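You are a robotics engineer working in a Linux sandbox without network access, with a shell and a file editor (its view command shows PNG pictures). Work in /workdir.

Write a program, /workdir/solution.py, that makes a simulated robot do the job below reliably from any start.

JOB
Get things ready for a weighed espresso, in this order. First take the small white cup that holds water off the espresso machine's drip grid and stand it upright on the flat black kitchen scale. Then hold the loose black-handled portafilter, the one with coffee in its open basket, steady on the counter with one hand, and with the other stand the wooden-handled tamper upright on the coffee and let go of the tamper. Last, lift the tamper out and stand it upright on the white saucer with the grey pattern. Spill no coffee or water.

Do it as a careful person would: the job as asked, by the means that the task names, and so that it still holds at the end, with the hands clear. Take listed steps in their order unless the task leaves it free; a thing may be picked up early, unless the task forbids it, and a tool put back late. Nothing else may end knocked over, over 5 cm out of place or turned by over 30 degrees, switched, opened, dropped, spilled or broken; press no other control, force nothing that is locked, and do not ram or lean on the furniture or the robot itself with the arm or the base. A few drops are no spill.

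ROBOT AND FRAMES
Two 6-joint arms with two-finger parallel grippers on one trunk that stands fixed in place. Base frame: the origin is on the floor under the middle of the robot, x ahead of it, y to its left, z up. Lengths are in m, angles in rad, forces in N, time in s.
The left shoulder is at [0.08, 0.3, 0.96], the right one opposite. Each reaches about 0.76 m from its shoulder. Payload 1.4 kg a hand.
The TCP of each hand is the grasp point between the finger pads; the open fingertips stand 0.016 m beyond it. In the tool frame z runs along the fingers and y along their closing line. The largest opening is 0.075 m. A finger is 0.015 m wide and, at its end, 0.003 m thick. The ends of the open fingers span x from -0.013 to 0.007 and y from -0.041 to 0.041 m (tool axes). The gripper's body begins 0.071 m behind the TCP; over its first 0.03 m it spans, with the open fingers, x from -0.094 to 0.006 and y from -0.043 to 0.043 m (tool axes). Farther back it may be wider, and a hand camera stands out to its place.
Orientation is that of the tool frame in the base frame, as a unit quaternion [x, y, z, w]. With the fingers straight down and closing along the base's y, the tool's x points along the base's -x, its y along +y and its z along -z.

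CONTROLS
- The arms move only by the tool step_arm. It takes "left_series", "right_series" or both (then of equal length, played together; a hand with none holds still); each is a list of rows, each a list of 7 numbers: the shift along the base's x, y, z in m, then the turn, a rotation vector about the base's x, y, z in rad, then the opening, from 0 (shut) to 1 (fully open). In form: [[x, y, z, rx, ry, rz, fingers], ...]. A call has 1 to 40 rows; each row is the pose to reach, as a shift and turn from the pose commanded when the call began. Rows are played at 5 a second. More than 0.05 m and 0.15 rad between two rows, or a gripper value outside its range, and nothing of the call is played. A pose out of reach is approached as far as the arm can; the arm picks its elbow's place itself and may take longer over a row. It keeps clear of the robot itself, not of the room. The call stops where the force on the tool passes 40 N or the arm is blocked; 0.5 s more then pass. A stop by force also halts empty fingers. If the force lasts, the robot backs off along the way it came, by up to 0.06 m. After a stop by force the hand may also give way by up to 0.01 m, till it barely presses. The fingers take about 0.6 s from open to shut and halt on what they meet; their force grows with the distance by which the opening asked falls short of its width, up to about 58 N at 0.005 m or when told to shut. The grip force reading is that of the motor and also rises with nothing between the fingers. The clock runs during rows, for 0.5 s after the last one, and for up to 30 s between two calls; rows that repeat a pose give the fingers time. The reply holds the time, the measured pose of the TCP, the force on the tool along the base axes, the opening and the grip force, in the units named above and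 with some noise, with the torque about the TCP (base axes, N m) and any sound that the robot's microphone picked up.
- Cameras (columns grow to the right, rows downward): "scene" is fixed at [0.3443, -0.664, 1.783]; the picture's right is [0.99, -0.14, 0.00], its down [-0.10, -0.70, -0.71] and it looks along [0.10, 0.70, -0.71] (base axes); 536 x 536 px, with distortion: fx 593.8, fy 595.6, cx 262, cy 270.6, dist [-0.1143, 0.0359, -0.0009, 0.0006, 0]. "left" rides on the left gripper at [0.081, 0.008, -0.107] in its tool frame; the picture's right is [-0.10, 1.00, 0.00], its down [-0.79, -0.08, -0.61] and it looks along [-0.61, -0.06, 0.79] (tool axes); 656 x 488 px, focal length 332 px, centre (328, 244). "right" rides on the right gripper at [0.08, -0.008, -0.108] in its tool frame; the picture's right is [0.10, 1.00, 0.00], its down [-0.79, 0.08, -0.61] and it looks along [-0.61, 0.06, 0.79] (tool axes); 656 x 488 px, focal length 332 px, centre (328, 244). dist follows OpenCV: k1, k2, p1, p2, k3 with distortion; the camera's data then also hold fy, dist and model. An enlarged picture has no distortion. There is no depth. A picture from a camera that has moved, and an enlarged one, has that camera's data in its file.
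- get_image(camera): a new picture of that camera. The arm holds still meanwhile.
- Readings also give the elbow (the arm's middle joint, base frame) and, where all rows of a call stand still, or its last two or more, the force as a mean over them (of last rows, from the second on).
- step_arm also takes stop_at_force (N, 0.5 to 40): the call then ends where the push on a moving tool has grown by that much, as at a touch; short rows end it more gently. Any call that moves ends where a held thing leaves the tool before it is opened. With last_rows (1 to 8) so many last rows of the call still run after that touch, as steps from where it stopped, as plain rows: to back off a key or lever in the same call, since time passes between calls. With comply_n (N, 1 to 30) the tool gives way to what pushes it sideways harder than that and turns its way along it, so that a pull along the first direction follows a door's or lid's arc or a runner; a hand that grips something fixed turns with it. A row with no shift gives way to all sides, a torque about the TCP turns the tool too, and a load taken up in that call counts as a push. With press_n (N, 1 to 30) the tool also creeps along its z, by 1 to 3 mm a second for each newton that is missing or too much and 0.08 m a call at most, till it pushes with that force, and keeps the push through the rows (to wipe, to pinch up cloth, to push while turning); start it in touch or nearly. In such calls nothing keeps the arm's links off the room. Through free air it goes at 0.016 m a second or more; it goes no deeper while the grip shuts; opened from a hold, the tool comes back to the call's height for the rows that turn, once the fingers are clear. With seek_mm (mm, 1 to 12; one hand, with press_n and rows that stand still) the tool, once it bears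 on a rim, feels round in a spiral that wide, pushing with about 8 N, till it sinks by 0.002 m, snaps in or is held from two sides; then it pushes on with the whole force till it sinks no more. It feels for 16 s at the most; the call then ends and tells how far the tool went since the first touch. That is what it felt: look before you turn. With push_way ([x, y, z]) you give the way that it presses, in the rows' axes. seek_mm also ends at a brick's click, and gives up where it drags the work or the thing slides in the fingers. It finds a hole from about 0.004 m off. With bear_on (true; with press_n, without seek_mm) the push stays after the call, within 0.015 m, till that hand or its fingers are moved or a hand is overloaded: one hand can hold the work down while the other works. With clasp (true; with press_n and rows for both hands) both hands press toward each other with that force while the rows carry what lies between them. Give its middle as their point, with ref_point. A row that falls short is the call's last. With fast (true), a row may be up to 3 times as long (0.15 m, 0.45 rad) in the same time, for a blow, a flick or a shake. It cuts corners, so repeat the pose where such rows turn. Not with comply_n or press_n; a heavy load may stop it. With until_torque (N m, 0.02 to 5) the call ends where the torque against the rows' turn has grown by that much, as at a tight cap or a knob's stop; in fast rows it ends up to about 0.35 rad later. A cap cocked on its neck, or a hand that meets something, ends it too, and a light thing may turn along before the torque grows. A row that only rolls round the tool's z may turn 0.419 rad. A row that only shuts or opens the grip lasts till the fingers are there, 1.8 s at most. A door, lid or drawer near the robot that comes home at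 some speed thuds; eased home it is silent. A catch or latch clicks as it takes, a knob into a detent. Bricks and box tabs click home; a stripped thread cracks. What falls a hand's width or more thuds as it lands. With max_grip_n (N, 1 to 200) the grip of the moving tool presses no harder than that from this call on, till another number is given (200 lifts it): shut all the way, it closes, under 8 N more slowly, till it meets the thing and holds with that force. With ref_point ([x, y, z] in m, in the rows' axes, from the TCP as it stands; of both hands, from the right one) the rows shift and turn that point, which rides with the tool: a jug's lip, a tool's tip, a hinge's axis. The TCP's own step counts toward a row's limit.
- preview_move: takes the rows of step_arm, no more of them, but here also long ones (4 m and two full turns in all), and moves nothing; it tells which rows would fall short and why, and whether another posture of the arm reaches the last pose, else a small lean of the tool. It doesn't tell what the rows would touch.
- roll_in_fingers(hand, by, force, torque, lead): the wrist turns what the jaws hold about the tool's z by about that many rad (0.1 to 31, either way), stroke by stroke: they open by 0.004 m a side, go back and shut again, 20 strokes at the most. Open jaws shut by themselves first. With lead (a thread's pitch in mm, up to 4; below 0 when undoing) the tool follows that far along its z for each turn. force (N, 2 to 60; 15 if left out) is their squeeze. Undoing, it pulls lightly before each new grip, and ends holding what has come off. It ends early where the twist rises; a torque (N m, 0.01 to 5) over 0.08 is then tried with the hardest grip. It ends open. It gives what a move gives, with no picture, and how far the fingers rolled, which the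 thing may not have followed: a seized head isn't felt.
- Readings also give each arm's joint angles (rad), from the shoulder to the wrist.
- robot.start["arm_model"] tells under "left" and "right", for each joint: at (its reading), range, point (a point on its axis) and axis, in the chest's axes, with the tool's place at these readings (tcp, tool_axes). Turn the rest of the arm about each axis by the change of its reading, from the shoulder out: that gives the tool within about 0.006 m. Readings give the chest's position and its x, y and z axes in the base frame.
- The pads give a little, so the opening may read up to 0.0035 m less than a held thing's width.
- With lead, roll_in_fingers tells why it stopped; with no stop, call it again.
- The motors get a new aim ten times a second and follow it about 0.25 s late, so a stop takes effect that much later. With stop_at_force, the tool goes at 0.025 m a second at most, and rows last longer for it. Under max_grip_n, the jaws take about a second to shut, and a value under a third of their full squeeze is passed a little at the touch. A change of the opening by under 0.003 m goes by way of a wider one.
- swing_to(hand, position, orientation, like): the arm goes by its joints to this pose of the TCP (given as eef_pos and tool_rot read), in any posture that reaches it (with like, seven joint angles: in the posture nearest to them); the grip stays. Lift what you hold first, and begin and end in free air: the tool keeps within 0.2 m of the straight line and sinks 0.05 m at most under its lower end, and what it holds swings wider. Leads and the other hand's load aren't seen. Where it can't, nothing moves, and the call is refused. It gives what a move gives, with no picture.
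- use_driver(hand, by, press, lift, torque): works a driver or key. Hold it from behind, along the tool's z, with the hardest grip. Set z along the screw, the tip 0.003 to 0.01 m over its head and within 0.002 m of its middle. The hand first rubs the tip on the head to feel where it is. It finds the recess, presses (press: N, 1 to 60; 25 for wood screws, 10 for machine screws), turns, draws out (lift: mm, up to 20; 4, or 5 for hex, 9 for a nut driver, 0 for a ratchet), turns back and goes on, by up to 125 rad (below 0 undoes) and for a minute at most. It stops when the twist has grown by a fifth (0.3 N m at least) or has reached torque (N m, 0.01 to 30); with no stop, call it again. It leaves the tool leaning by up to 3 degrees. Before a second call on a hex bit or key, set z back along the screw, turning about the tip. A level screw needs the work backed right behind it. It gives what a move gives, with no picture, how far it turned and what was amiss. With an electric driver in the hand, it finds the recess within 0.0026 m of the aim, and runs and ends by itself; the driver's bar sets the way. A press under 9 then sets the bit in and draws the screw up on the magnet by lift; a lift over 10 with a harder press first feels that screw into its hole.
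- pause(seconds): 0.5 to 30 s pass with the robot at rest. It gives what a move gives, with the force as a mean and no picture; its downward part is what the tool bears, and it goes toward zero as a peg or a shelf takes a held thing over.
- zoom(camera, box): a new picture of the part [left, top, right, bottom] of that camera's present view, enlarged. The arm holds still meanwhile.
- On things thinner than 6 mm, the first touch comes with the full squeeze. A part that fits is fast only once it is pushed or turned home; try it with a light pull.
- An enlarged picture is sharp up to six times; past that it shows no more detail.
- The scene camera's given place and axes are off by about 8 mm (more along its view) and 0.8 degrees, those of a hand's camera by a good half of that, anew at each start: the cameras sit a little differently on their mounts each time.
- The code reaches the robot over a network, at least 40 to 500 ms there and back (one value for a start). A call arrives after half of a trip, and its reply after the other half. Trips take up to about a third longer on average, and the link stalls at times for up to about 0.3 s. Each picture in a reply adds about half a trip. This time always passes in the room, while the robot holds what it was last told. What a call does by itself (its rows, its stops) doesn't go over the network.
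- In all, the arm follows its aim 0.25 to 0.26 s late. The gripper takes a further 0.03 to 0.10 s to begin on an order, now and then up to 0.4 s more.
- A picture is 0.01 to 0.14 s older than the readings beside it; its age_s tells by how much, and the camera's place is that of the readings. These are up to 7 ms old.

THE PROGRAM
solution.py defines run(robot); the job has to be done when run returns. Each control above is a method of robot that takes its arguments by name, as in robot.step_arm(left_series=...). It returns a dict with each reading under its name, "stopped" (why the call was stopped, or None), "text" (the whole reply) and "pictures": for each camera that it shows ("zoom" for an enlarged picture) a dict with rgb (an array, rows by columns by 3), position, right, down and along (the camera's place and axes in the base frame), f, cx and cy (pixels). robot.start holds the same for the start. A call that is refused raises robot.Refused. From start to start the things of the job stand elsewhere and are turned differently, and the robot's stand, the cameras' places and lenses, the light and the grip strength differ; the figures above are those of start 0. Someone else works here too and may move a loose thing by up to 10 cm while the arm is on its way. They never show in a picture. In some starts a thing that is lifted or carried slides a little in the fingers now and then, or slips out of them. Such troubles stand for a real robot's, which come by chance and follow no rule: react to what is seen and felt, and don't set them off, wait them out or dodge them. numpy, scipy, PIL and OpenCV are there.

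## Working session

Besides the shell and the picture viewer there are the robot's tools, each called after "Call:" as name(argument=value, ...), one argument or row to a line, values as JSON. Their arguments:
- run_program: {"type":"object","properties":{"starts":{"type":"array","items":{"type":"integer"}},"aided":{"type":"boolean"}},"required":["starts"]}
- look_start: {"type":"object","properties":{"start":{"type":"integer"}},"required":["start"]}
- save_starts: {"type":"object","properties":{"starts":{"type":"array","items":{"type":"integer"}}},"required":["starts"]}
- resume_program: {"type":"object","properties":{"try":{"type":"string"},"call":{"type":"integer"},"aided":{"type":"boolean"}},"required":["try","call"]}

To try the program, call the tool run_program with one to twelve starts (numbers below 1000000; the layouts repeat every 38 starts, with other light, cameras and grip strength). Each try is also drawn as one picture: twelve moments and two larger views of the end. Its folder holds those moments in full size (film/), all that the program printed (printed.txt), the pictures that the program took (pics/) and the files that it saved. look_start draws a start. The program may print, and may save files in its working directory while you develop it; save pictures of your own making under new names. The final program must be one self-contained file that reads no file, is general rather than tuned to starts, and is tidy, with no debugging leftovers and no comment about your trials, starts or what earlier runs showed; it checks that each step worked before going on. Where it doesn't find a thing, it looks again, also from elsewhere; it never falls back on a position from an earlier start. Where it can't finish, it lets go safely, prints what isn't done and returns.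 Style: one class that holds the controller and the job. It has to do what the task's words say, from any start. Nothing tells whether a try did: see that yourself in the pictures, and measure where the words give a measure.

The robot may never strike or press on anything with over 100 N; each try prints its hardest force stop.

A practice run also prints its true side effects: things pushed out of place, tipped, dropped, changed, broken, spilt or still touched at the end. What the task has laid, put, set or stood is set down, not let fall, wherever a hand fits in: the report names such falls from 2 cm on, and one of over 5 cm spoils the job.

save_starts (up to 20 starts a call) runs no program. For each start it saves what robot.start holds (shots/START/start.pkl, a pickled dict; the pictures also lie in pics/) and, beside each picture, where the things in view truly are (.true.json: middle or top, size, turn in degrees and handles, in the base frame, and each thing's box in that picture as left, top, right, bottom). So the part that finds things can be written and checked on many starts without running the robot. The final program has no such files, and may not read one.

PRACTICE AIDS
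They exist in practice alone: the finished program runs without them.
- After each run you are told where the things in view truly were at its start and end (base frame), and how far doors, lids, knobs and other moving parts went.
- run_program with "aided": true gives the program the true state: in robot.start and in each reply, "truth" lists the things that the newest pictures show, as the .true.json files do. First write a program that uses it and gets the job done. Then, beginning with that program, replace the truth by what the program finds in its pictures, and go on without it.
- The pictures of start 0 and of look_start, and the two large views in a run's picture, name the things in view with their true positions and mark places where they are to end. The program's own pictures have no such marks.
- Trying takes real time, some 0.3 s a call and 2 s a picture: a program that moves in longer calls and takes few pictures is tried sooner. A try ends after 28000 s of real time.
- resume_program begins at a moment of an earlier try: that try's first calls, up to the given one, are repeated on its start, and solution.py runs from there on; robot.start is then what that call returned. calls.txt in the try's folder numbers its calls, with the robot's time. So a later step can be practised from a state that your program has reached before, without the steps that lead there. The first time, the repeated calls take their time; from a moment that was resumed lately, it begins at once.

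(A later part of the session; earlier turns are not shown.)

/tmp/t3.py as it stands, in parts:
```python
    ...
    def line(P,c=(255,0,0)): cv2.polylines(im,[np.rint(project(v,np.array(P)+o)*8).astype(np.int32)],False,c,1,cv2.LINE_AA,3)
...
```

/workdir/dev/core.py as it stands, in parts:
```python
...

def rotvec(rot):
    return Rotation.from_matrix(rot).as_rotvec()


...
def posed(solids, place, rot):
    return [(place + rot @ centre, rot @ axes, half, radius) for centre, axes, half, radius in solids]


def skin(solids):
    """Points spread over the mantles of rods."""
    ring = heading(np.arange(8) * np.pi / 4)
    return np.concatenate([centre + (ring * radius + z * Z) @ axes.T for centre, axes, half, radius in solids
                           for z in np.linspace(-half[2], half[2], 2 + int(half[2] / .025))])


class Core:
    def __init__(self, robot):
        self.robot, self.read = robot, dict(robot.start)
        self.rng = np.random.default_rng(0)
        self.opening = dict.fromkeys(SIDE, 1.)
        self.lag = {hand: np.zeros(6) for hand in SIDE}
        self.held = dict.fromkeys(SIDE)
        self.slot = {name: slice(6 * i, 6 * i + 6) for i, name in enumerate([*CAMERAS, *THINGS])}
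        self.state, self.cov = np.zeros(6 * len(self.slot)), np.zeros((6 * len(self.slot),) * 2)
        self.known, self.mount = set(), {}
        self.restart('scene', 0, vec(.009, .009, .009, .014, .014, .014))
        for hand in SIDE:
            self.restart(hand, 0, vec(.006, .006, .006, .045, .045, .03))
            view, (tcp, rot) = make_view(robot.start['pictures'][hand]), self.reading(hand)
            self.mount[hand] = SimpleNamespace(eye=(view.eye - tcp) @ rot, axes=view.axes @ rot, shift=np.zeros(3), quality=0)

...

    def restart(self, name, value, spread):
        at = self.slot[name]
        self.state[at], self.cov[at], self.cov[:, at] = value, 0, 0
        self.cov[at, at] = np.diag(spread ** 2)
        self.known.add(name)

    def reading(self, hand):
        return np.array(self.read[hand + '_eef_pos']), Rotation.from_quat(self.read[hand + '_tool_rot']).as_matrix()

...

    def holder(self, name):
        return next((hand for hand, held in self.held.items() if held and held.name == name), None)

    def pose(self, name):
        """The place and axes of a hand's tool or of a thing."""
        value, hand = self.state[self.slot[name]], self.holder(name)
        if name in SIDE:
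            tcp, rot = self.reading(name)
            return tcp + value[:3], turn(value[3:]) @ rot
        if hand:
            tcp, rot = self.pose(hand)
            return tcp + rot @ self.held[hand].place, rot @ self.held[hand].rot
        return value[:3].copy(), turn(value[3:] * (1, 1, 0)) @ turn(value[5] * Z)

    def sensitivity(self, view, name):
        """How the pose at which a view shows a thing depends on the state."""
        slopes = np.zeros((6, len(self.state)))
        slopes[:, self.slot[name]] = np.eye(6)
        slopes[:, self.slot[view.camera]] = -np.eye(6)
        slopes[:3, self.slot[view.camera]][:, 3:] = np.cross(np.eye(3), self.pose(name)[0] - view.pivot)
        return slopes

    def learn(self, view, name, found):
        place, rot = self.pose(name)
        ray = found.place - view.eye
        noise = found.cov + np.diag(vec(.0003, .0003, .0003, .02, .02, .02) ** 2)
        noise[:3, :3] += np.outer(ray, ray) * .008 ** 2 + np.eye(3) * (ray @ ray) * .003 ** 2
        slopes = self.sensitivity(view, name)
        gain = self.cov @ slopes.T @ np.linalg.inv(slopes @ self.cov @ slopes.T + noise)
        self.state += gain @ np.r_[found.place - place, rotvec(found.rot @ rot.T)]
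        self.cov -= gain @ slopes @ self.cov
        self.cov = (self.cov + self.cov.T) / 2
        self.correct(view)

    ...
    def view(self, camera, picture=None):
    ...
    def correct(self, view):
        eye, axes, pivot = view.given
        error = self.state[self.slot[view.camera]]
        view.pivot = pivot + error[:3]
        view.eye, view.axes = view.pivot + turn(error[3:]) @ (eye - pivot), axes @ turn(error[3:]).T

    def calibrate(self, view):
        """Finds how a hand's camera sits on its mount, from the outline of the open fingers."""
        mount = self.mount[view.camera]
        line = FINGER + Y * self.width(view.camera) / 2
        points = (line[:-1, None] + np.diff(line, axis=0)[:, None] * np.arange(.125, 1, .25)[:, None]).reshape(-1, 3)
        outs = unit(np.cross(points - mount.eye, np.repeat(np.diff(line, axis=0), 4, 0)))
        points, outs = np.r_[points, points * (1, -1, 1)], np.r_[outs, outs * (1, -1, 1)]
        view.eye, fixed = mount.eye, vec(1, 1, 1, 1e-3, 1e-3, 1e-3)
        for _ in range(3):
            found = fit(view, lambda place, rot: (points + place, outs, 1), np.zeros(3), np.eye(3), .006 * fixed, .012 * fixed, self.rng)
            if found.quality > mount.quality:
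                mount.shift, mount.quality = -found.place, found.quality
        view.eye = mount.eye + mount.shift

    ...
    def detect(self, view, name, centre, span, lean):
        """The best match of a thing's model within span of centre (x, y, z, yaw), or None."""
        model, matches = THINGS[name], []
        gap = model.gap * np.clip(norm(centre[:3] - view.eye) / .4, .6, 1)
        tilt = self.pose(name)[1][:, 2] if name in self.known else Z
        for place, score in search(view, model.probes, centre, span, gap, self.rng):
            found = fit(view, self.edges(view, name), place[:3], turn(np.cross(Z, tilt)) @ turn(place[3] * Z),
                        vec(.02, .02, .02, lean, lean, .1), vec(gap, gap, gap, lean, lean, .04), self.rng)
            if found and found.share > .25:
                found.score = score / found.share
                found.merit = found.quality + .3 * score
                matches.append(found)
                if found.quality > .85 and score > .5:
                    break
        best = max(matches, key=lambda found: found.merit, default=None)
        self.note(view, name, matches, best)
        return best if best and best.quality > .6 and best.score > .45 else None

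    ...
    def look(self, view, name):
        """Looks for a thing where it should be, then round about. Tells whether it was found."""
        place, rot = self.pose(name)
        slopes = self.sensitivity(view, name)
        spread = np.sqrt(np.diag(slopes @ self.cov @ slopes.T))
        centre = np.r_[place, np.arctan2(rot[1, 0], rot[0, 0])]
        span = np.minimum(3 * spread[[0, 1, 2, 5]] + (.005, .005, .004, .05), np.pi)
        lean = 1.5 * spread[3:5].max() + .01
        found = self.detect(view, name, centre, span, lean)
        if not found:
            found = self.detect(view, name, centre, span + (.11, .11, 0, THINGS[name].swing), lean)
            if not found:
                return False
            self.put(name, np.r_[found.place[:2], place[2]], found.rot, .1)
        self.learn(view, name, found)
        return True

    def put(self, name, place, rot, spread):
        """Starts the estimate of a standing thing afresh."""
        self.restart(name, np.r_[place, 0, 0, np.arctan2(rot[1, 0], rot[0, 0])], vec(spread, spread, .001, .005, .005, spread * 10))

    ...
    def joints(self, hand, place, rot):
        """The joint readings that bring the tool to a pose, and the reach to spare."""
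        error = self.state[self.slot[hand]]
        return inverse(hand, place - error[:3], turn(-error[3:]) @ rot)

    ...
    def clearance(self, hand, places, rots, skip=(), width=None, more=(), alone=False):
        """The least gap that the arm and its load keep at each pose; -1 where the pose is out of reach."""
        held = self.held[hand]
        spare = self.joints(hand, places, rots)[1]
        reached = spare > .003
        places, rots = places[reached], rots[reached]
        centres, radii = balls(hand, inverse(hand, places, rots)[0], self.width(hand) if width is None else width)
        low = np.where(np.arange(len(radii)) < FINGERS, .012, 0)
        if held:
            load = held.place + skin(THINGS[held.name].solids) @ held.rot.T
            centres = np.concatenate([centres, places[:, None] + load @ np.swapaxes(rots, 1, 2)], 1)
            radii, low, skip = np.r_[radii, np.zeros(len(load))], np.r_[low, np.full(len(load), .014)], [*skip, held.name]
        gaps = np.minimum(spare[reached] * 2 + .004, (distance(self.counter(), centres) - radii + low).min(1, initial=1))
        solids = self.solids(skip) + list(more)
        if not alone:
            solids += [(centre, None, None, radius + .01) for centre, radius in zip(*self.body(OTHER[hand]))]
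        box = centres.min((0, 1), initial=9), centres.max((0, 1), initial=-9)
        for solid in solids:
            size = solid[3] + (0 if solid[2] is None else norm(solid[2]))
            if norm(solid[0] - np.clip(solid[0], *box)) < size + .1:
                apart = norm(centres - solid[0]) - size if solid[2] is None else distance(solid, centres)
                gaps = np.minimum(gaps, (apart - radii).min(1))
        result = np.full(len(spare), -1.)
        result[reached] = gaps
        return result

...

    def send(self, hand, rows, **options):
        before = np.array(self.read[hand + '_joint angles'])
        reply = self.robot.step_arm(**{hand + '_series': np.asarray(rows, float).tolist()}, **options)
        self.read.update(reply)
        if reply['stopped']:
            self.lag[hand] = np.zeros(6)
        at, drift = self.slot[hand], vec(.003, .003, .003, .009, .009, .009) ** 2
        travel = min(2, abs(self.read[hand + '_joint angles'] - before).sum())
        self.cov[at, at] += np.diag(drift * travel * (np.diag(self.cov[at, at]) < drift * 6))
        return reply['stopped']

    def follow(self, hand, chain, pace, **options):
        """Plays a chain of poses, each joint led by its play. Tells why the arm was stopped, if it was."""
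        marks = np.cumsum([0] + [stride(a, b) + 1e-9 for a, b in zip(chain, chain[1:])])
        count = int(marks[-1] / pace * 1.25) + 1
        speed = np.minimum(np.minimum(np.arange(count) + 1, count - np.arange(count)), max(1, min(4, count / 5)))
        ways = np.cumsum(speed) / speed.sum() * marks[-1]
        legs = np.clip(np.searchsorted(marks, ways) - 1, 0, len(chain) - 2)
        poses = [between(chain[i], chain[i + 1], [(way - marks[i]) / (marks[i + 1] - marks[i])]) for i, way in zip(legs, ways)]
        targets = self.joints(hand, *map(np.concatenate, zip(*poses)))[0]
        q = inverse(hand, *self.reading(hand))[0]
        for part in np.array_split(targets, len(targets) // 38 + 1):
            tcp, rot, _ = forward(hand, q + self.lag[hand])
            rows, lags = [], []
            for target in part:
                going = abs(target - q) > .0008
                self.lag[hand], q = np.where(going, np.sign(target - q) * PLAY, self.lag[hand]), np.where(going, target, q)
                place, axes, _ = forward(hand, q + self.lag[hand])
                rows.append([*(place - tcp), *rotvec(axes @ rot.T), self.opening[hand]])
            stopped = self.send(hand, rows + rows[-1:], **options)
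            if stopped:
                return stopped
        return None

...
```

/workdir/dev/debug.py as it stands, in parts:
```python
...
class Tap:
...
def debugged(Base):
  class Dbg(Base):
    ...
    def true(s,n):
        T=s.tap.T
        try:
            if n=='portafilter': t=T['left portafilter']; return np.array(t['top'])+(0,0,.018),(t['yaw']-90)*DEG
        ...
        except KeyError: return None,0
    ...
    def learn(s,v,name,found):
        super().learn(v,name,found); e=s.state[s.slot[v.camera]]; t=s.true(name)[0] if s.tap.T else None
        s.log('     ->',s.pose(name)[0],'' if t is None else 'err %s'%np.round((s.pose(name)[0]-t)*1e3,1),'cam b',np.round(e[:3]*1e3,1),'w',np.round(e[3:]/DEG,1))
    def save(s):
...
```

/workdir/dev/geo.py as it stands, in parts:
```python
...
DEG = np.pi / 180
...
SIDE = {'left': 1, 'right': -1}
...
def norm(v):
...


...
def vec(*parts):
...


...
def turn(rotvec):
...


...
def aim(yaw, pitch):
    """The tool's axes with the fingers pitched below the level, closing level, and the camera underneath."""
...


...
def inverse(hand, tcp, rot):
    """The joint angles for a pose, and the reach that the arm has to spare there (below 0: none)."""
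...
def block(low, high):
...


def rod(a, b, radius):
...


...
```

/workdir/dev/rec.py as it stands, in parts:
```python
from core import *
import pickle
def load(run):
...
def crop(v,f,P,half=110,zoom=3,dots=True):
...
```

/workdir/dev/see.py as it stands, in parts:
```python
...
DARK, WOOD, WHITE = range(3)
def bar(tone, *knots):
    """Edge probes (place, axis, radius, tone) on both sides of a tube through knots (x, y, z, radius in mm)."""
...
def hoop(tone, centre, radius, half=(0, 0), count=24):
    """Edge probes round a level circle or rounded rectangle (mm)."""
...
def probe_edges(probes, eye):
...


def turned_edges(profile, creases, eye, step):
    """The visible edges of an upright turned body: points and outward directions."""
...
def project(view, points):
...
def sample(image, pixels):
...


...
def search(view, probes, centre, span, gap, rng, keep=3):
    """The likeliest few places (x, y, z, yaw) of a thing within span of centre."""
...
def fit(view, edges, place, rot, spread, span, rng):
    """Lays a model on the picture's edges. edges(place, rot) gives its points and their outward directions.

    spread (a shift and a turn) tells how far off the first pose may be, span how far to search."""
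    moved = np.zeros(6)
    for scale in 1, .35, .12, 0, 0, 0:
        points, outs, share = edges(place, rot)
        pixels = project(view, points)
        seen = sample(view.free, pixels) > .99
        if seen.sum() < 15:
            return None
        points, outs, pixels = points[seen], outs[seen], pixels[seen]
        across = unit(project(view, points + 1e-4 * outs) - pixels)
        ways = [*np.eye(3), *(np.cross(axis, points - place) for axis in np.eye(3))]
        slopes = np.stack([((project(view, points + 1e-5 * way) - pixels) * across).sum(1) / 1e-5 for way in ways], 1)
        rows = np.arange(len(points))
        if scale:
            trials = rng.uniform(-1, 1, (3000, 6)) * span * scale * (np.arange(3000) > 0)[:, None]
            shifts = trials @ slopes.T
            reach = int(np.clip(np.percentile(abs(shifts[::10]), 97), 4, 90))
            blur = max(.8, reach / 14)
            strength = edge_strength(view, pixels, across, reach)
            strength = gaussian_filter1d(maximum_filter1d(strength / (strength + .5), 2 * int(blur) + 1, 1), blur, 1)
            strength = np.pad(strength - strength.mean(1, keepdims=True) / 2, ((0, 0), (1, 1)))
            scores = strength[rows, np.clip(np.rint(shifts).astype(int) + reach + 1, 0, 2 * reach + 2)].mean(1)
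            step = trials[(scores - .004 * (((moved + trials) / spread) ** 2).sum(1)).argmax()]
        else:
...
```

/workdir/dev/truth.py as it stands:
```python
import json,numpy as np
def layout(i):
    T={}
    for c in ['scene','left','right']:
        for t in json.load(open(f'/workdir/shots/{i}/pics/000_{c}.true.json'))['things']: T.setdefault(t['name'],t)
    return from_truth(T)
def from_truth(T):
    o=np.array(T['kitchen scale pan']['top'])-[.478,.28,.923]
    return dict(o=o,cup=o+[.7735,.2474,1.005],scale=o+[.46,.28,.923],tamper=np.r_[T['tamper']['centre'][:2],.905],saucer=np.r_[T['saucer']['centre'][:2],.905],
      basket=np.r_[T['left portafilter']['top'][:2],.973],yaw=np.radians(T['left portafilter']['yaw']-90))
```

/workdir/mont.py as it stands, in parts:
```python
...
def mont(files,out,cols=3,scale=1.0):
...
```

```bash
cd /workdir; python -c "
import json,sys
sys.path.insert(0,'dev')
from truth import *
seen={}
for s in range(38):
  o=layout(s)['o']
  for c in ['scene','left','right']:
    for t in json.load(open(f'shots/{s}/pics/000_{c}.true.json'))['things']:
        if t['name'] in ('tamper','saucer','left portafilter') or (t['name']=='portafilter' and t['centre'][2]<1): continue
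        p=np.array(t.get('centre',t.get('top')))-o-(.783,.07,.905)
        seen.setdefault((t['name'],tuple(np.round(p,2)),str(t.get('size')),t.get('yaw')),set()).add(s)
for k,v in sorted(seen.items(),key=str): print(k[0],[float(x) for x in k[1]],k[2:],len(v))
"
cat > /tmp/cupreach.py <<'E'
import sys; sys.path.insert(0,'/workdir/dev')
from geo import *
for o,h in ((( 0,0),'left'),((0,.1),'left'),((0,-.1),'left'),((0,-.3),'right'),((0,-.4),'right'),((.05,-.05),'left')):
  for x in (.7735,.725):
    c=vec(x+o[0],.2474+o[1],1.043); az=np.arctan2(c[1]-.3*SIDE[h],c[0]-.06); out=[]
    for yaw in (az/DEG,-15,-25,-30,-35,-40):
        p=np.arange(-15,60); R=aim(yaw*DEG,p*DEG); q,sp=inverse(h,c-R[:,:,2]*.003,R); k=sp>.006
        out.append('%d:%s'%(yaw,p[k].max() if k.any() else '-'))
    print(o,h,x,*out)
E
python /tmp/cupreach.py
```

```text
cleaning cupboard door [-0.43, -0.49, -0.39] ('None', None) 1
dosing cup [-0.18, -0.65, 0.03] ('[0.057, 0.056, 0.06]', -90.0) 25
dry rag [-0.12, 0.06, 0.01] ('None', None) 23
espresso cup [-0.01, 0.17, 0.13] ('[0.084, 0.063, 0.053]', -98.0) 38
grinder brush [-0.2, -0.81, 0.01] ('[0.19, 0.018, 0.018]', -87.0) 7
kitchen scale pan [-0.31, 0.21, 0.02] ('[0.146, 0.14]', -90.0) 38
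kitchen scale tare button [-0.41, 0.16, 0.02] ('None', None) 38
kitchen scale [-0.32, 0.21, 0.01] ('[0.17, 0.22, 0.018]', -90.0) 38
paper cup [-0.41, -0.99, 0.06] ('[0.09, 0.088, 0.112]', -90.0) 6
portafilter [-0.07, 0.01, 0.22] ('[0.085, 0.211, 0.073]', -100.0) 11
steel milk jug [-0.19, -0.5, 0.05] ('[0.125, 0.086, 0.11]', -95.0) 34
tea towel [-0.36, 0.79, 0.0] ('None', None) 5
top barista drawers barista drawer [-0.23, 0.61, -0.13] ('None', None) 11
wooden tray [-0.08, 0.76, 0.02] ('[0.36, 0.26, 0.04]', 0.0) 2
(0, 0) left 0.7735 -4:15 -15:14 -25:11 -30:8 -35:5 -40:0
(0, 0) left 0.725 -4:27 -15:27 -25:24 -30:23 -35:20 -40:17
(0, 0.1) left 0.7735 3:15 -15:12 -25:7 -30:3 -35:-3 -40:-
(0, 0.1) left 0.725 4:27 -15:25 -25:21 -30:18 -35:15 -40:11
(0, -0.1) left 0.7735 -12:11 -15:11 -25:9 -30:7 -35:5 -40:1
(0, -0.1) left 0.725 -12:24 -15:24 -25:23 -30:22 -35:20 -40:18
(0, -0.3) right 0.7735 19:1 -15:- -25:- -30:- -35:- -40:-
(0, -0.3) right 0.725 20:17 -15:4 -25:- -30:- -35:- -40:-
(0, -0.4) right 0.7735 11:11 -15:3 -25:- -30:- -35:- -40:-
(0, -0.4) right 0.725 12:24 -15:18 -25:12 -30:8 -35:3 -40:-4
(0.05, -0.05) left 0.7735 -7:-10 -15:-13 -25:- -30:- -35:- -40:-
(0.05, -0.05) left 0.725 -8:13 -15:13 -25:10 -30:8 -35:5 -40:1
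```

```bash
cd /workdir/dev; cp core.py /tmp/core_v1.py; cp things.py /tmp/things_v1.py
python - <<'E'
import re
s=open('core.py').read()
s=s.replace("""        self.state, self.cov = np.zeros(6 * len(self.slot)), np.zeros((6 * len(self.slot),) * 2)
        self.known, self.mount = set(), {}
        self.restart('scene', 0, vec(.009, .009, .009, .014, .014, .014))
        for hand in SIDE:
            self.restart(hand, 0, vec(.006, .006, .006, .045, .045, .03))
""","""        self.belief, self.cov = {}, np.zeros((6 * len(self.slot),) * 2)
        self.mount = {}
        self.restart('scene', np.zeros(3), np.eye(3), vec(.009, .009, .009, .014, .014, .014))
        for hand in SIDE:
            self.restart(hand, np.zeros(3), np.eye(3), vec(.008, .008, .008, .045, .045, .03))
""")
a=s.index("    def restart("); b=s.index("    def reading(")
s=s[:a]+'''    def restart(self, name, place, rot, spread):
        at = self.slot[name]
        self.belief[name], self.cov[at], self.cov[:, at] = (place, rot), 0, 0
        self.cov[at, at] = np.diag(spread ** 2)

'''+s[b:]
a=s.index("    def holder("); b=s.index("    def sensitivity(")
s=s[:a]+'''    def pose(self, name):
        """The place and axes of a hand's tool or of a thing."""
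        place, rot = self.belief[name]
        if name in SIDE:
            tcp, axes = self.reading(name)
            return tcp + place, rot @ axes
        return place, rot

'''+s[b:]
s=s.replace("slopes = np.zeros((6, len(self.state)))","slopes = np.zeros((6, len(self.cov)))")
s=s.replace("""        self.state += gain @ np.r_[found.place - place, rotvec(found.rot @ rot.T)]
""","""        steps = gain @ np.r_[found.place - place, rotvec(found.rot @ rot.T)]
        for key, (place, rot) in self.belief.items():
            step = steps[self.slot[key]]
            self.belief[key] = place + step[:3], turn(step[3:]) @ rot
""")
s=s.replace("""        error = self.state[self.slot[view.camera]]
        view.pivot = pivot + error[:3]
        view.eye, view.axes = view.pivot + turn(error[3:]) @ (eye - pivot), axes @ turn(error[3:]).T
""","""        shift, rot = self.belief[view.camera]
        view.pivot = pivot + shift
        view.eye, view.axes = view.pivot + rot @ (eye - pivot), axes @ rot.T
""")
s=s.replace("self.known","self.belief")
s=s.replace("""        self.restart(name, np.r_[place, 0, 0, np.arctan2(rot[1, 0], rot[0, 0])], vec(spread, spread, .001, .005, .005, spread * 10))""",
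"""        self.restart(name, place, turn(bearing(rot[:, 0]) * Z), vec(spread, spread, *THINGS[name].rest, spread * 10))""")
s=s.replace("np.arctan2(rot[1, 0], rot[0, 0])","bearing(rot[:, 0])")
s=s.replace("""        error = self.state[self.slot[hand]]
        return inverse(hand, place - error[:3], turn(-error[3:]) @ rot)""","""        shift, error = self.belief[hand]
        return inverse(hand, place - shift, error.T @ rot)""")
s=s.replace("""            load = held.place + skin(THINGS[held.name].solids) @ held.rot.T
            centres = np.concatenate([centres, places[:, None] + load @ np.swapaxes(rots, 1, 2)], 1)
            radii, low, skip = np.r_[radii, np.zeros(len(load))], np.r_[low, np.full(len(load), .014)], [*skip, held.name]
""","""            tcp, rot = self.pose(hand)
            load = (skin(posed(THINGS[held].solids, *self.pose(held))) - tcp) @ rot
            centres = np.concatenate([centres, places[:, None] + load @ np.swapaxes(rots, 1, 2)], 1)
            radii, low, skip = np.r_[radii, np.zeros(len(load))], np.r_[low, np.full(len(load), .014)], [*skip, held]
""")
a=s.index("    def send("); b=s.index("    def follow(")
s=s[:a]+'''    def send(self, hand, rows, **options):
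        """One call of step_arm; what the hand carries goes along, and both grow less certain."""
        joints, (tcp, rot) = np.array(self.read[hand + '_joint angles']), self.pose(hand)
        reply = self.robot.step_arm(**{hand + '_series': np.asarray(rows, float).tolist()}, **options)
        self.read.update(reply)
        if reply['stopped']:
            self.lag[hand] = np.zeros(6)
        at, drift = self.slot[hand], vec(.004, .004, .004, .01, .01, .01) ** 2
        travel = min(2, abs(self.read[hand + '_joint angles'] - joints).sum())
        noise = np.zeros((len(self.cov), 6))
        noise[at] = np.diag(drift * travel * (np.diag(self.cov[at, at]) < drift * 5)) ** .5
        if self.held[hand]:
            load, (place, axes) = self.slot[self.held[hand]], self.pose(self.held[hand])
            change = self.pose(hand)[1] @ rot.T
            self.belief[self.held[hand]] = self.pose(hand)[0] + change @ (place - tcp), change @ axes
            slopes = np.eye(len(self.cov))
            slopes[load, load] = np.kron(np.eye(2), change)
            slopes[load, at] = np.eye(6) - slopes[load, load]
            self.cov, noise[load] = slopes @ self.cov @ slopes.T, noise[at]
            self.cov[load, load] += np.diag(vec(.001, .001, .001, .015, .015, .015) ** 2)
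        self.cov += noise @ noise.T
        return reply['stopped']

'''+s[b:]
s=s.replace("def rotvec(rot):","def bearing(v):\n    return np.arctan2(v[..., 1], v[..., 0])\n\n\ndef rotvec(rot):")
open('core.py','w').write(s)
d=open('debug.py').read()
d=d.replace("s.known","s.belief").replace("e=s.state[s.slot[v.camera]]","e=np.r_[s.belief[v.camera][0],rotvec(s.belief[v.camera][1])]")
d=d.replace("'cam b',","'tilt',np.round(np.cross(Z,s.pose(name)[1][:,2])@s.pose(name)[1]/DEG,1)[:2],'cam b',")
open('debug.py','w').write(d)
E
cat > things.py <<'E'
from see import *

COUNTER, COUNTER_FRONT = .905, -.475
NONE = np.zeros((0, 8))


def post(tone, *knots):
    return bar(tone, *[(0, 0, z, r) for r, z in knots])


def thing(height, solids, exact=NONE, rough=NONE, profile=None, creases=(), gap=.005, swing=0, rest=(.001, .005, .005), **grip):
    return SimpleNamespace(height=height, solids=solids, exact=exact, probes=np.r_[exact, rough], profile=profile, creases=creases,
                           gap=gap, swing=swing, rest=rest, **grip)


# The machine's frame: on the counter under the group head that holds the locked portafilter.
MACHINE = [block((-.085, -.23, 0), (.12, .545, .095)), block((.09, -.23, 0), (.5, .545, .45)),
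           rod((0, 0, .23), (-.176, .031, .207), .016), rod((-.036, -.19, .282), (-.053, -.195, .125), .006), rod((0, .165, .195), (.02, .165, .35), .01),
           rod((0, 0, .17), (0, 0, .25), .04), rod((0, 0, .245), (0, 0, .405), .058), rod((0, .322, .245), (0, .322, .405), .058),
           rod((0, 0, .405), (-.103, .055, .415), .012), rod((0, .322, .405), (-.103, .377, .415), .012)]
ROOM = [(c, a, h + (.008 * (r == 0), .008 * (r == 0), .008 * (r > 0)), r + .008 * (r > 0)) for c, a, h, r in MACHINE] + [
    block((-.195, -.01, 0), (-.05, .13, .034)), block((-.235, -.9, 0), (.3, -.45, .115)), block((-.48, .62, 0), (.1, 1, .04))]
THINGS = {
    'cup': thing(.1, [rod((0, 0, 0), (0, 0, .053), .032), rod((.042, 0, .02), (.042, 0, .052), .01)],
                 bar(WHITE, (33, 0, 20, 3.8), (40, 0, 24, 3.8), (46, 0, 31, 3.8), (48, 0, 39, 3.8), (44, 0, 46, 3.8), (37, 0, 48, 3.8)),
                 np.r_[post(WHITE, (26, 20), (30, 35), (31, 51)), hoop(WHITE, (0, 0, 52), 31, count=12)],
                 [(0, 0), (14, 0), (14.9, 4), (18.8, 8), (24.2, 15), (27.4, 24), (30, 35), (31.3, 51), (30.5, 52.9), (28.3, 52.3), (27, 30), (15, 8), (0, 6)],
                 gap=.004, swing=np.pi, grip=.04, seat=vec(-.001, 0, .002), width=(.05, .066), force=30, lift=.015),
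    'tamper': thing(0, [rod((0, 0, 0), (0, 0, .012), .0285), rod((0, 0, 0), (0, 0, .086), .021)], NONE,
                    np.r_[post(WOOD, (11, 22), (11.5, 44), (20, 66), (20.5, 79)), hoop(WOOD, (0, 0, 75), 20, count=8)],
                    [(0, 0), (28.5, 0), (28.5, 5.5), (12.5, 17), (12, 20), (10.3, 30), (11.2, 40), (12.5, 48.3), (14.9, 55.5), (18.9, 62), (20.8, 67),
                     (20.9, 72), (20.3, 77), (17.1, 81.6), (12.7, 83.8), (8, 85.4), (0, 86)], (2,),
                    grip=.07, seat=vec(-.004, 0, -.002), width=(.033, .046), force=200, lift=.035),
    'saucer': thing(0, [rod((0, 0, 0), (0, 0, .016), .06)], hoop(WHITE, (0, 0, 15.5), 59.5, count=120)),
    'scale': thing(0, [block((-.11, -.085, 0), (.11, .085, .018))], hoop(DARK, (0, 0, 16), 20, (90, 65), 120), gap=.01, swing=.5),
    'portafilter': thing(.068, [rod((0, 0, -.068), (0, 0, 0), .04), rod((.04, 0, -.023), (.178, 0, -.053), .016)],
                         np.r_[hoop(DARK, (0, 0, -1.1), 27.7, count=90) + np.eye(8)[6] * .0012, hoop(DARK, (0, 0, -1.6), 33.4, count=90) + np.eye(8)[6] * .0016,
                               bar(DARK, (60, 0, -28.6, 10.6), (94, 0, -36, 11.9), (128, 0, -43.3, 13.2)), bar(DARK, (146, 0, -47.7, 16.2), (170, 0, -52.9, 15.9))],
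                         swing=np.pi, rest=(.003, .01, .04), width=(.015, .032), force=200, lift=.02),
    'machine': thing(0, MACHINE),
}
THINGS['portafilter'].probes = np.r_[hoop(DARK, (0, 0, 0), 28), THINGS['portafilter'].exact[180:]]
E
cat >> debug.py <<'E'
def draw(view,fits,img=None,zoom=1):
    im=np.ascontiguousarray((255*(view.rgb/255.)**.7).astype(np.uint8)) if img is None else img
    if zoom!=1: im=cv2.resize(im,None,fx=zoom,fy=zoom,interpolation=cv2.INTER_CUBIC)
    for f in fits:
        if f:
            for (a,b),g in zip((f.dbg[0]+.5)*zoom-.5,f.dbg[1]): cv2.circle(im,(int(round(a*8)),int(round(b*8))),7,(0,255,0) if g else (255,0,0),-1,cv2.LINE_AA,3)
    return im
def edges_of(view,model,keep=None):
    def edges(place, rot):
        eye = rot.T @ (view.eye - place)
        points, outs = probe_edges(model.exact, eye)
        if model.profile:
            more = turned_edges(model.profile, model.creases, eye, max(.002, 2 * norm(eye) / view.focus[0]))
            points, outs = np.r_[points, more[0]], np.r_[outs, more[1]]
        return place + points @ rot.T, outs @ rot.T, 1.
    return edges
E
sed -i 's/^from core import \*/from debug import */' rec.py; grep -n "state" core.py; sed -n 1,12p /workdir/runs/010_start0/log.txt; grep -A1 cup /workdir/runs/010_start0/log.txt
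```

```text
79:        """How the pose at which a view shows a thing depends on the state."""
left [-0.0064 -0.0047 -0.0036] 0.875
right [-0.0073 -0.0028  0.0028] 0.9423076923076923
   #2 t3.5 l n10 d [-22.5 -99.5 102.3] p [0.2898, 0.2034, 1.1315] F [0.3, 0.6, -1.5] w 0.0751 0.2   
   #3 t8.3 r n19 d [ 54.1 261.1  95.1] p [0.2902, -0.2035, 1.1288] F [-1.4, -0.1, -2.6] w 0.0751 0.1   
  see 1 (#4) left scale [q0.67 s0.88 v0.85] [q0.76 s0.93 v0.74] d [-0.8 -8.  21.3] r [-4.5 -2.2  4.5] sd [3.  0.8 3. ]
     -> [0.4586 0.2797 0.9053] err [-1.4 -0.3  0.3] cam b [  3.8   1.  -11.6] w [ 3.   2.9 -1.6]
  see 2 (#4) left tamper [q0.92 s0.97 v1.00] d [ 9.4 -2.2  3.7] r [-0.5  0.3 -0.1] sd [1.7 1.  1.7]
     -> [0.4555 0.1039 0.9052] err [ 3.5 -1.1  0.2] cam b [  0.7   1.8 -13.2] w [ 3.8  3.  -2.7]
  see 3 (#4) left portafilter [q0.76 s1.13 v0.81] [q0.71 s1.05 v0.81] d [ 9.2  0.5 -1.3] r [ 0.7 -0.  -1.9] sd [6.3 4.4 4.1]
     -> [ 0.5129 -0.0011  0.9731] err [2.9 0.9 0.1] cam b [ -0.6   2.6 -12.8] w [ 3.9  3.1 -3.2]
  see 4 (#4) left saucer [q1.00 s0.98 v0.83] d [10.2 -3.4  1.1] r [-1.1 -0.5  1.4] sd [3.9 8.4 4.1]
     -> [ 0.4492 -0.1675  0.9052] err [ 3.2 -0.5  0.2] cam b [ -0.6   3.7 -11.8] w [ 4.2  3.3 -3.9]
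  see 20 (#24) left cup [q0.84 s0.53 v1.00] [q0.59 s0.47 v1.00] [q0.86 s0.45 v1.00] d [8.6 6.9 9.4] r [ 0.5 -1.8  8.7] sd [4.6 0.8 0.6]
     -> [0.7749 0.2484 1.0051] err [1.4 1.  0.1] cam b [  7.3   9.1 -22.7] w [ 5.4  4.2 -4.2]
--
  see 21 (#26) left cup [q0.76 s0.63 v1.00] [q0.92 s0.60 v1.00] d [-10.6   5.    0.6] r [0.8 1.3 7.5] sd [2.1 0.6 0.2]
     -> [0.7738 0.2487 1.0051] err [0.3 1.3 0.1] cam b [ 12.7   5.8 -24.9] w [ 5.1  3.7 -4.3]
--
  see 22 (#28) left cup [q0.79 s0.56 v1.00] [q0.46 s0.49 v1.00] [q0.65 s0.46 v1.00] d [-3.7  1.7 -2. ] r [ 0.6  0.2 -0.9] sd [1.4 0.6 0.3]
     -> [0.7735 0.2489 1.0051] err [0.1 1.5 0.1] cam b [ 15.    4.5 -23.4] w [ 4.8  3.6 -4.1]
--
  see 23 (#30) left cup [q0.41 s0.36 v1.00] [q0.27 s0.35 v1.00] [q0.26 s0.35 v1.00] d [-19.3  -4.    8.7] r [ 1.6 -0.4  5.8] sd [1.8 0.6 0.6]
  see 24 (#30) left cup [q0.42 s0.52 v1.00] [q0.25 s0.52 v0.98] [q0.44 s0.46 v1.00] d [-60.8 -10.1   5.1] r [-0.8 -1.3 66. ] sd [1.2 0.6 0.4]
   #31 t74.3 l n7 d [ 32.5  47.6 -16.8] p [0.6672, 0.2857, 1.0681] F [-6.6, -0.5, -1.7] w 0.0751 0.1   
  see 25 (#32) left cup [q0.64 s0.75 v0.84] [q0.70 s0.52 v1.00] [q0.46 s0.50 v1.00] d [-3.1  0.9 -0.1] r [ 0.2 -0.1 -5.6] sd [1.  0.7 0.4]
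     -> [0.7735 0.2492 1.0051] err [0.1 1.8 0.1] cam b [ 17.7   3.1 -23.1] w [ 4.8  3.7 -3.5]
--
  see 26 (#34) left cup [q0.45 s0.55 v1.00] [q0.63 s0.46 v1.00] d [12.2 -6.9  7.7] r [ 0.2 -2.8 -7.8] sd [1.  0.5 0.3]
     -> [0.7736 0.2494 1.0051] err [0.1 2.  0.1] cam b [  9.9   8.7 -28.7] w [ 4.7  4.8 -3.1]
```

```bash
cd /workdir; python mont.py /tmp/a.png 3 0.8 runs/010_start0/fits/02[1-6]_left_cup.jpg
```

```text
(no output)
```

View /tmp/a.png

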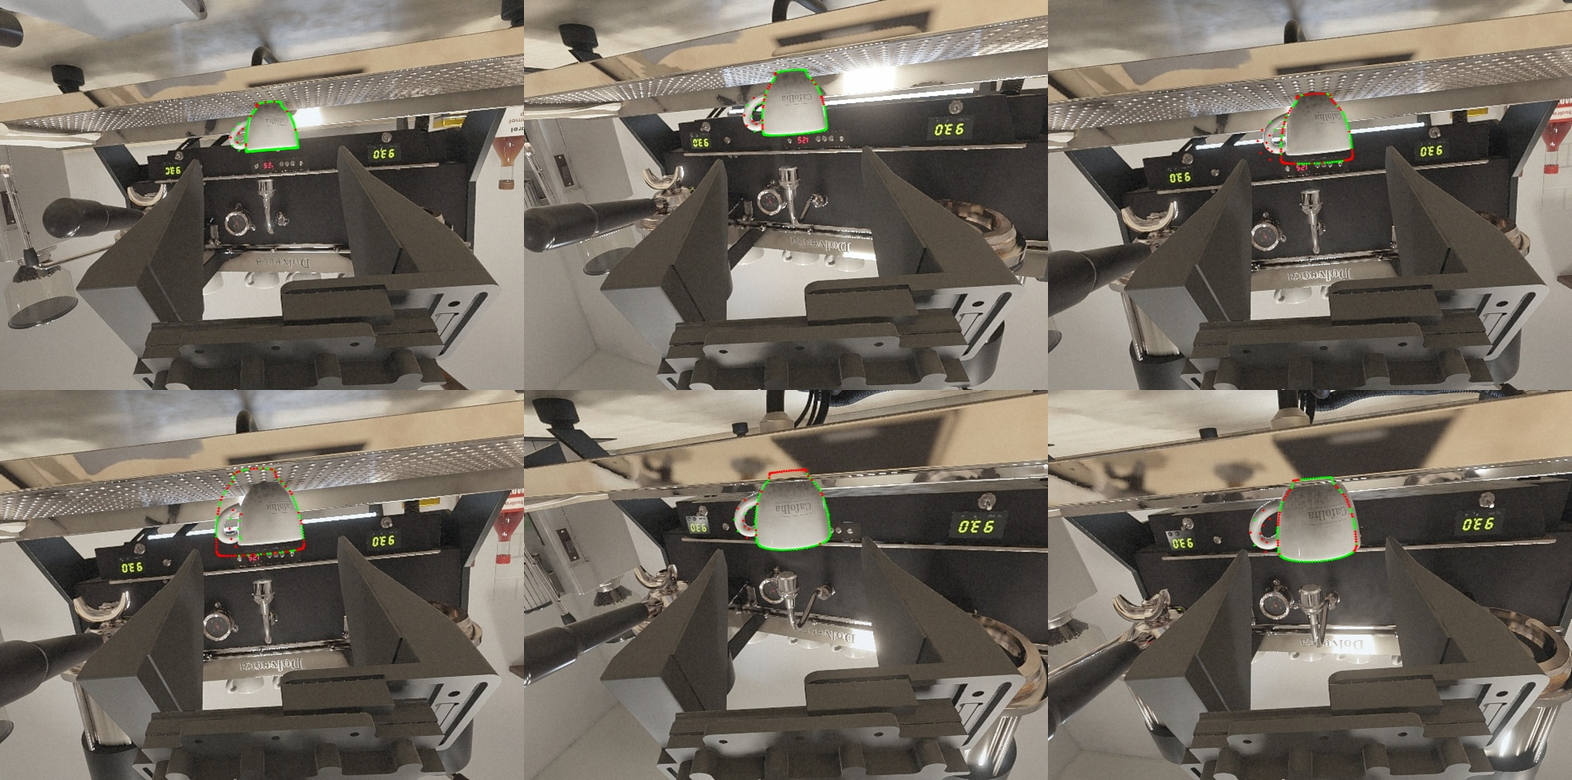

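```bash
cd /workdir/dev
python - <<'E'
s=open('see.py').read()
s=s.replace("""            trials = rng.uniform(-1, 1, (3000, 6)) * span * scale * (np.arange(3000) > 0)[:, None]
""","""            trials = rng.uniform(-1, 1, (3000, 7)) * span * scale * (np.arange(3000) > 0)[:, None]
            trials = trials[:, :6] + trials[:, 6:] * np.r_[points.mean(0) - view.eye, 0, 0, 0]
""")
s=s.replace("    spread (a shift and a turn) tells how far off the first pose may be, span how far to search.\"\"\"","    spread (a shift and a turn) tells how far off the first pose may be, span (also a share of the distance) how far to search.\"\"\"")
open('see.py','w').write(s)
s=open('core.py').read()
s=s.replace("vec(.02, .02, .02, lean, lean, .1), vec(gap, gap, gap, lean, lean, .04), self.rng)","vec(.03, .03, .03, lean, lean, .2), vec(gap, gap, gap, lean, lean, model.twist, min(.1, norm(span[:3]) / far)), self.rng)")
s=s.replace("        gap = model.gap * np.clip(norm(centre[:3] - view.eye) / .4, .6, 1)\n","        far = norm(centre[:3] - view.eye)\n        gap = model.gap * np.clip(far / .4, .6, 1)\n")
s=s.replace(".006 * fixed, .012 * fixed,",".006 * fixed, np.r_[.012 * fixed, 0],")
open('core.py','w').write(s)
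s=open('things.py').read()
s=s.replace("swing=0, rest","swing=0, twist=.04, rest").replace("swing=swing, rest","swing=swing, twist=twist, rest").replace("gap=.004, swing=np.pi, grip","gap=.004, swing=np.pi, twist=.25, grip")
open('things.py','w').write(s)
E
cat > offline.py <<'E'
"Runs detect() again on recorded views."
from rec import *
from truth import layout
import sys; sys.path.insert(0,'/workdir')
from mont import mont
class Stub(Core):
    def __init__(s,start,seed=0):
        s.rng=np.random.default_rng(seed); s.belief={'machine':(layout(start%38)['o']+(.783,.07,.905),np.eye(3))}; s.held=dict.fromkeys(SIDE)
    def body(s,hand): return np.full((1,3),9.),np.array([.01])
    def note(s,v,name,matches,best): s.matches,s.best=matches,best
    def again(s,r,span=(.025,.025,.02,.3),lean=.03):
        p,R=r['prior']; s.belief[r['name']]=p,R
        return s.detect(r['v'],r['name'],np.r_[p,bearing(R[:,0])],np.array(span),lean)
E
cat > /tmp/t1.py <<'E'
import sys; sys.path.insert(0,'/workdir/dev')
from offline import *
name=sys.argv[1]; ims=[]
for run in sys.argv[2:]:
  for r in load(run):
    if r['name']!=name or r['camera']=='scene': continue
    out=[]; P=[]; t=time.time()
    for seed in range(5):
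        S=Stub(int(run.split('start')[1]),seed); f=S.again(r); b=S.best
        if b: out.append('%.2f/%.2f%s'%(b.quality,b.score,' ' if f else '!')); P.append(b.place)
    print(run,r['k'],*out,'sd',np.std(P,0)*1e3,'%.1fs'%((time.time()-t)/5))
    if b: ims.append(crop(r['v'],b,b.place+.025*Z,90,2))
mont(ims[:15],'/tmp/a.png',5,.9)
E
python /tmp/t1.py cup 010_start0 010_start10
```

```text
010_start0 20 0.85/0.53  0.84/0.52  0.84/0.54  0.85/0.54  0.85/0.54  sd [0.1752 0.0167 0.0165] 0.5s
010_start0 21 0.91/0.61  0.91/0.64  0.90/0.62  0.90/0.63  0.91/0.62  sd [0.1074 0.0095 0.0053] 0.4s
010_start0 22 0.79/0.67  0.81/0.69  0.80/0.66  0.79/0.70  0.81/0.71  sd [0.2583 0.0465 0.0352] 0.6s
010_start0 23 0.85/0.35! 0.85/0.37! 0.86/0.38! 0.85/0.40! 0.86/0.40! sd [0.1496 0.0258 0.0247] 0.6s
010_start0 24 0.85/0.35! 0.85/0.37! 0.86/0.38! 0.85/0.40! 0.86/0.40! sd [0.1496 0.0258 0.0247] 0.7s
010_start0 25 0.70/0.60  0.71/0.62  0.70/0.64  0.71/0.64  0.70/0.60  sd [0.1693 0.0522 0.0682] 0.7s
010_start0 26 0.69/0.49  0.45/0.45! 0.72/0.50  0.72/0.48  0.71/0.53  sd [2.3512 0.926  0.8845] 0.8s
010_start10 17 0.84/0.66  0.86/0.63  0.84/0.65  0.84/0.66  0.84/0.66  sd [0.235  0.007  0.0227] 0.4s
010_start10 18 0.88/0.48  0.88/0.48  0.88/0.47  0.89/0.44! 0.88/0.48  sd [0.2201 0.0566 0.0051] 0.7s
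010_start10 19 0.77/0.73  0.77/0.73  0.78/0.72  0.77/0.73  0.77/0.74  sd [0.0119 0.0073 0.0049] 0.7s
010_start10 20 0.85/0.69  0.86/0.65  0.87/0.66  0.84/0.68  0.58/0.68! sd [3.7285 0.1445 0.6937] 0.5s
010_start10 21 0.82/0.73  0.83/0.73  0.80/0.73  0.78/0.75  0.82/0.73  sd [0.0348 0.035  0.0212] 0.7s
010_start10 22 0.82/0.64  0.82/0.66  0.85/0.70  0.82/0.71  0.80/0.65  sd [0.1661 0.0697 0.0901] 0.6s
```

View /tmp/a.png

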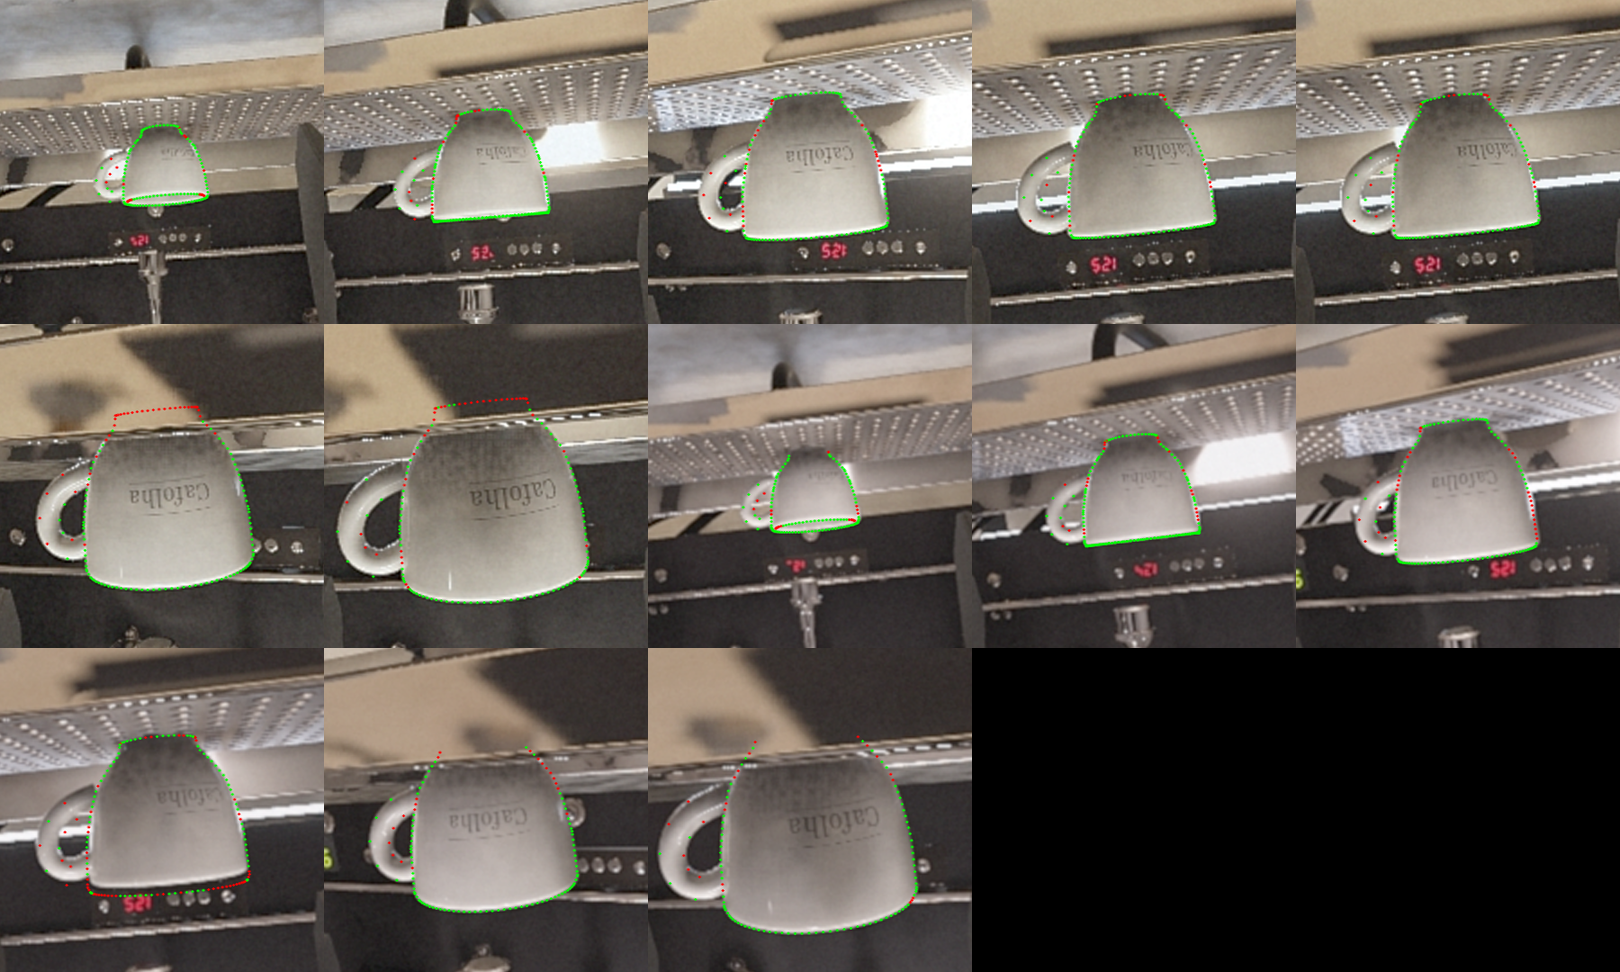

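```bash
cd /workdir/dev
cat > /tmp/t2.py <<'E'
import sys; sys.path.insert(0,'/workdir/dev')
from offline import *
ims=[]
for run,ks in (('010_start0',(22,26)),('010_start10',(22,))):
  for r in load(run):
    if r['k'] not in ks: continue
    S=Stub(int(run.split('start')[1]),2); f=S.again(r); b=S.best
    R=turn(np.cross(Z,b.rot[:,2]))@turn(-98*DEG*Z)
    x,z=np.meshgrid(np.arange(15,65,.1),np.arange(62,2,-.1)); P=b.place+vec(x,0,z)/1000@R.T
    im=(255*(sample(r['v'].rgb.astype('f4'),project(r['v'],P))/255)**.7).astype('u1').copy()
    for a in range(20,65,5): cv2.line(im,((a-15)*10,0),((a-15)*10,600),(0,255,255) if a%10==0 else (0,120,120),1); cv2.putText(im,str(a),((a-15)*10,12),0,.4,(255,0,0))
    for a in range(5,62,5): cv2.line(im,(0,(62-a)*10),(500,(62-a)*10),(0,255,255) if a%10==0 else (0,120,120),1); cv2.putText(im,str(a),(0,(62-a)*10),0,.4,(255,0,0))
    ims.append(im); print(bearing(b.rot[:,0])/DEG)
mont(ims,'/tmp/a.png',3,1)
E
python /tmp/t2.py
```

```text
-97.14425984352239
-101.71446983585795
-97.01936712698556
```

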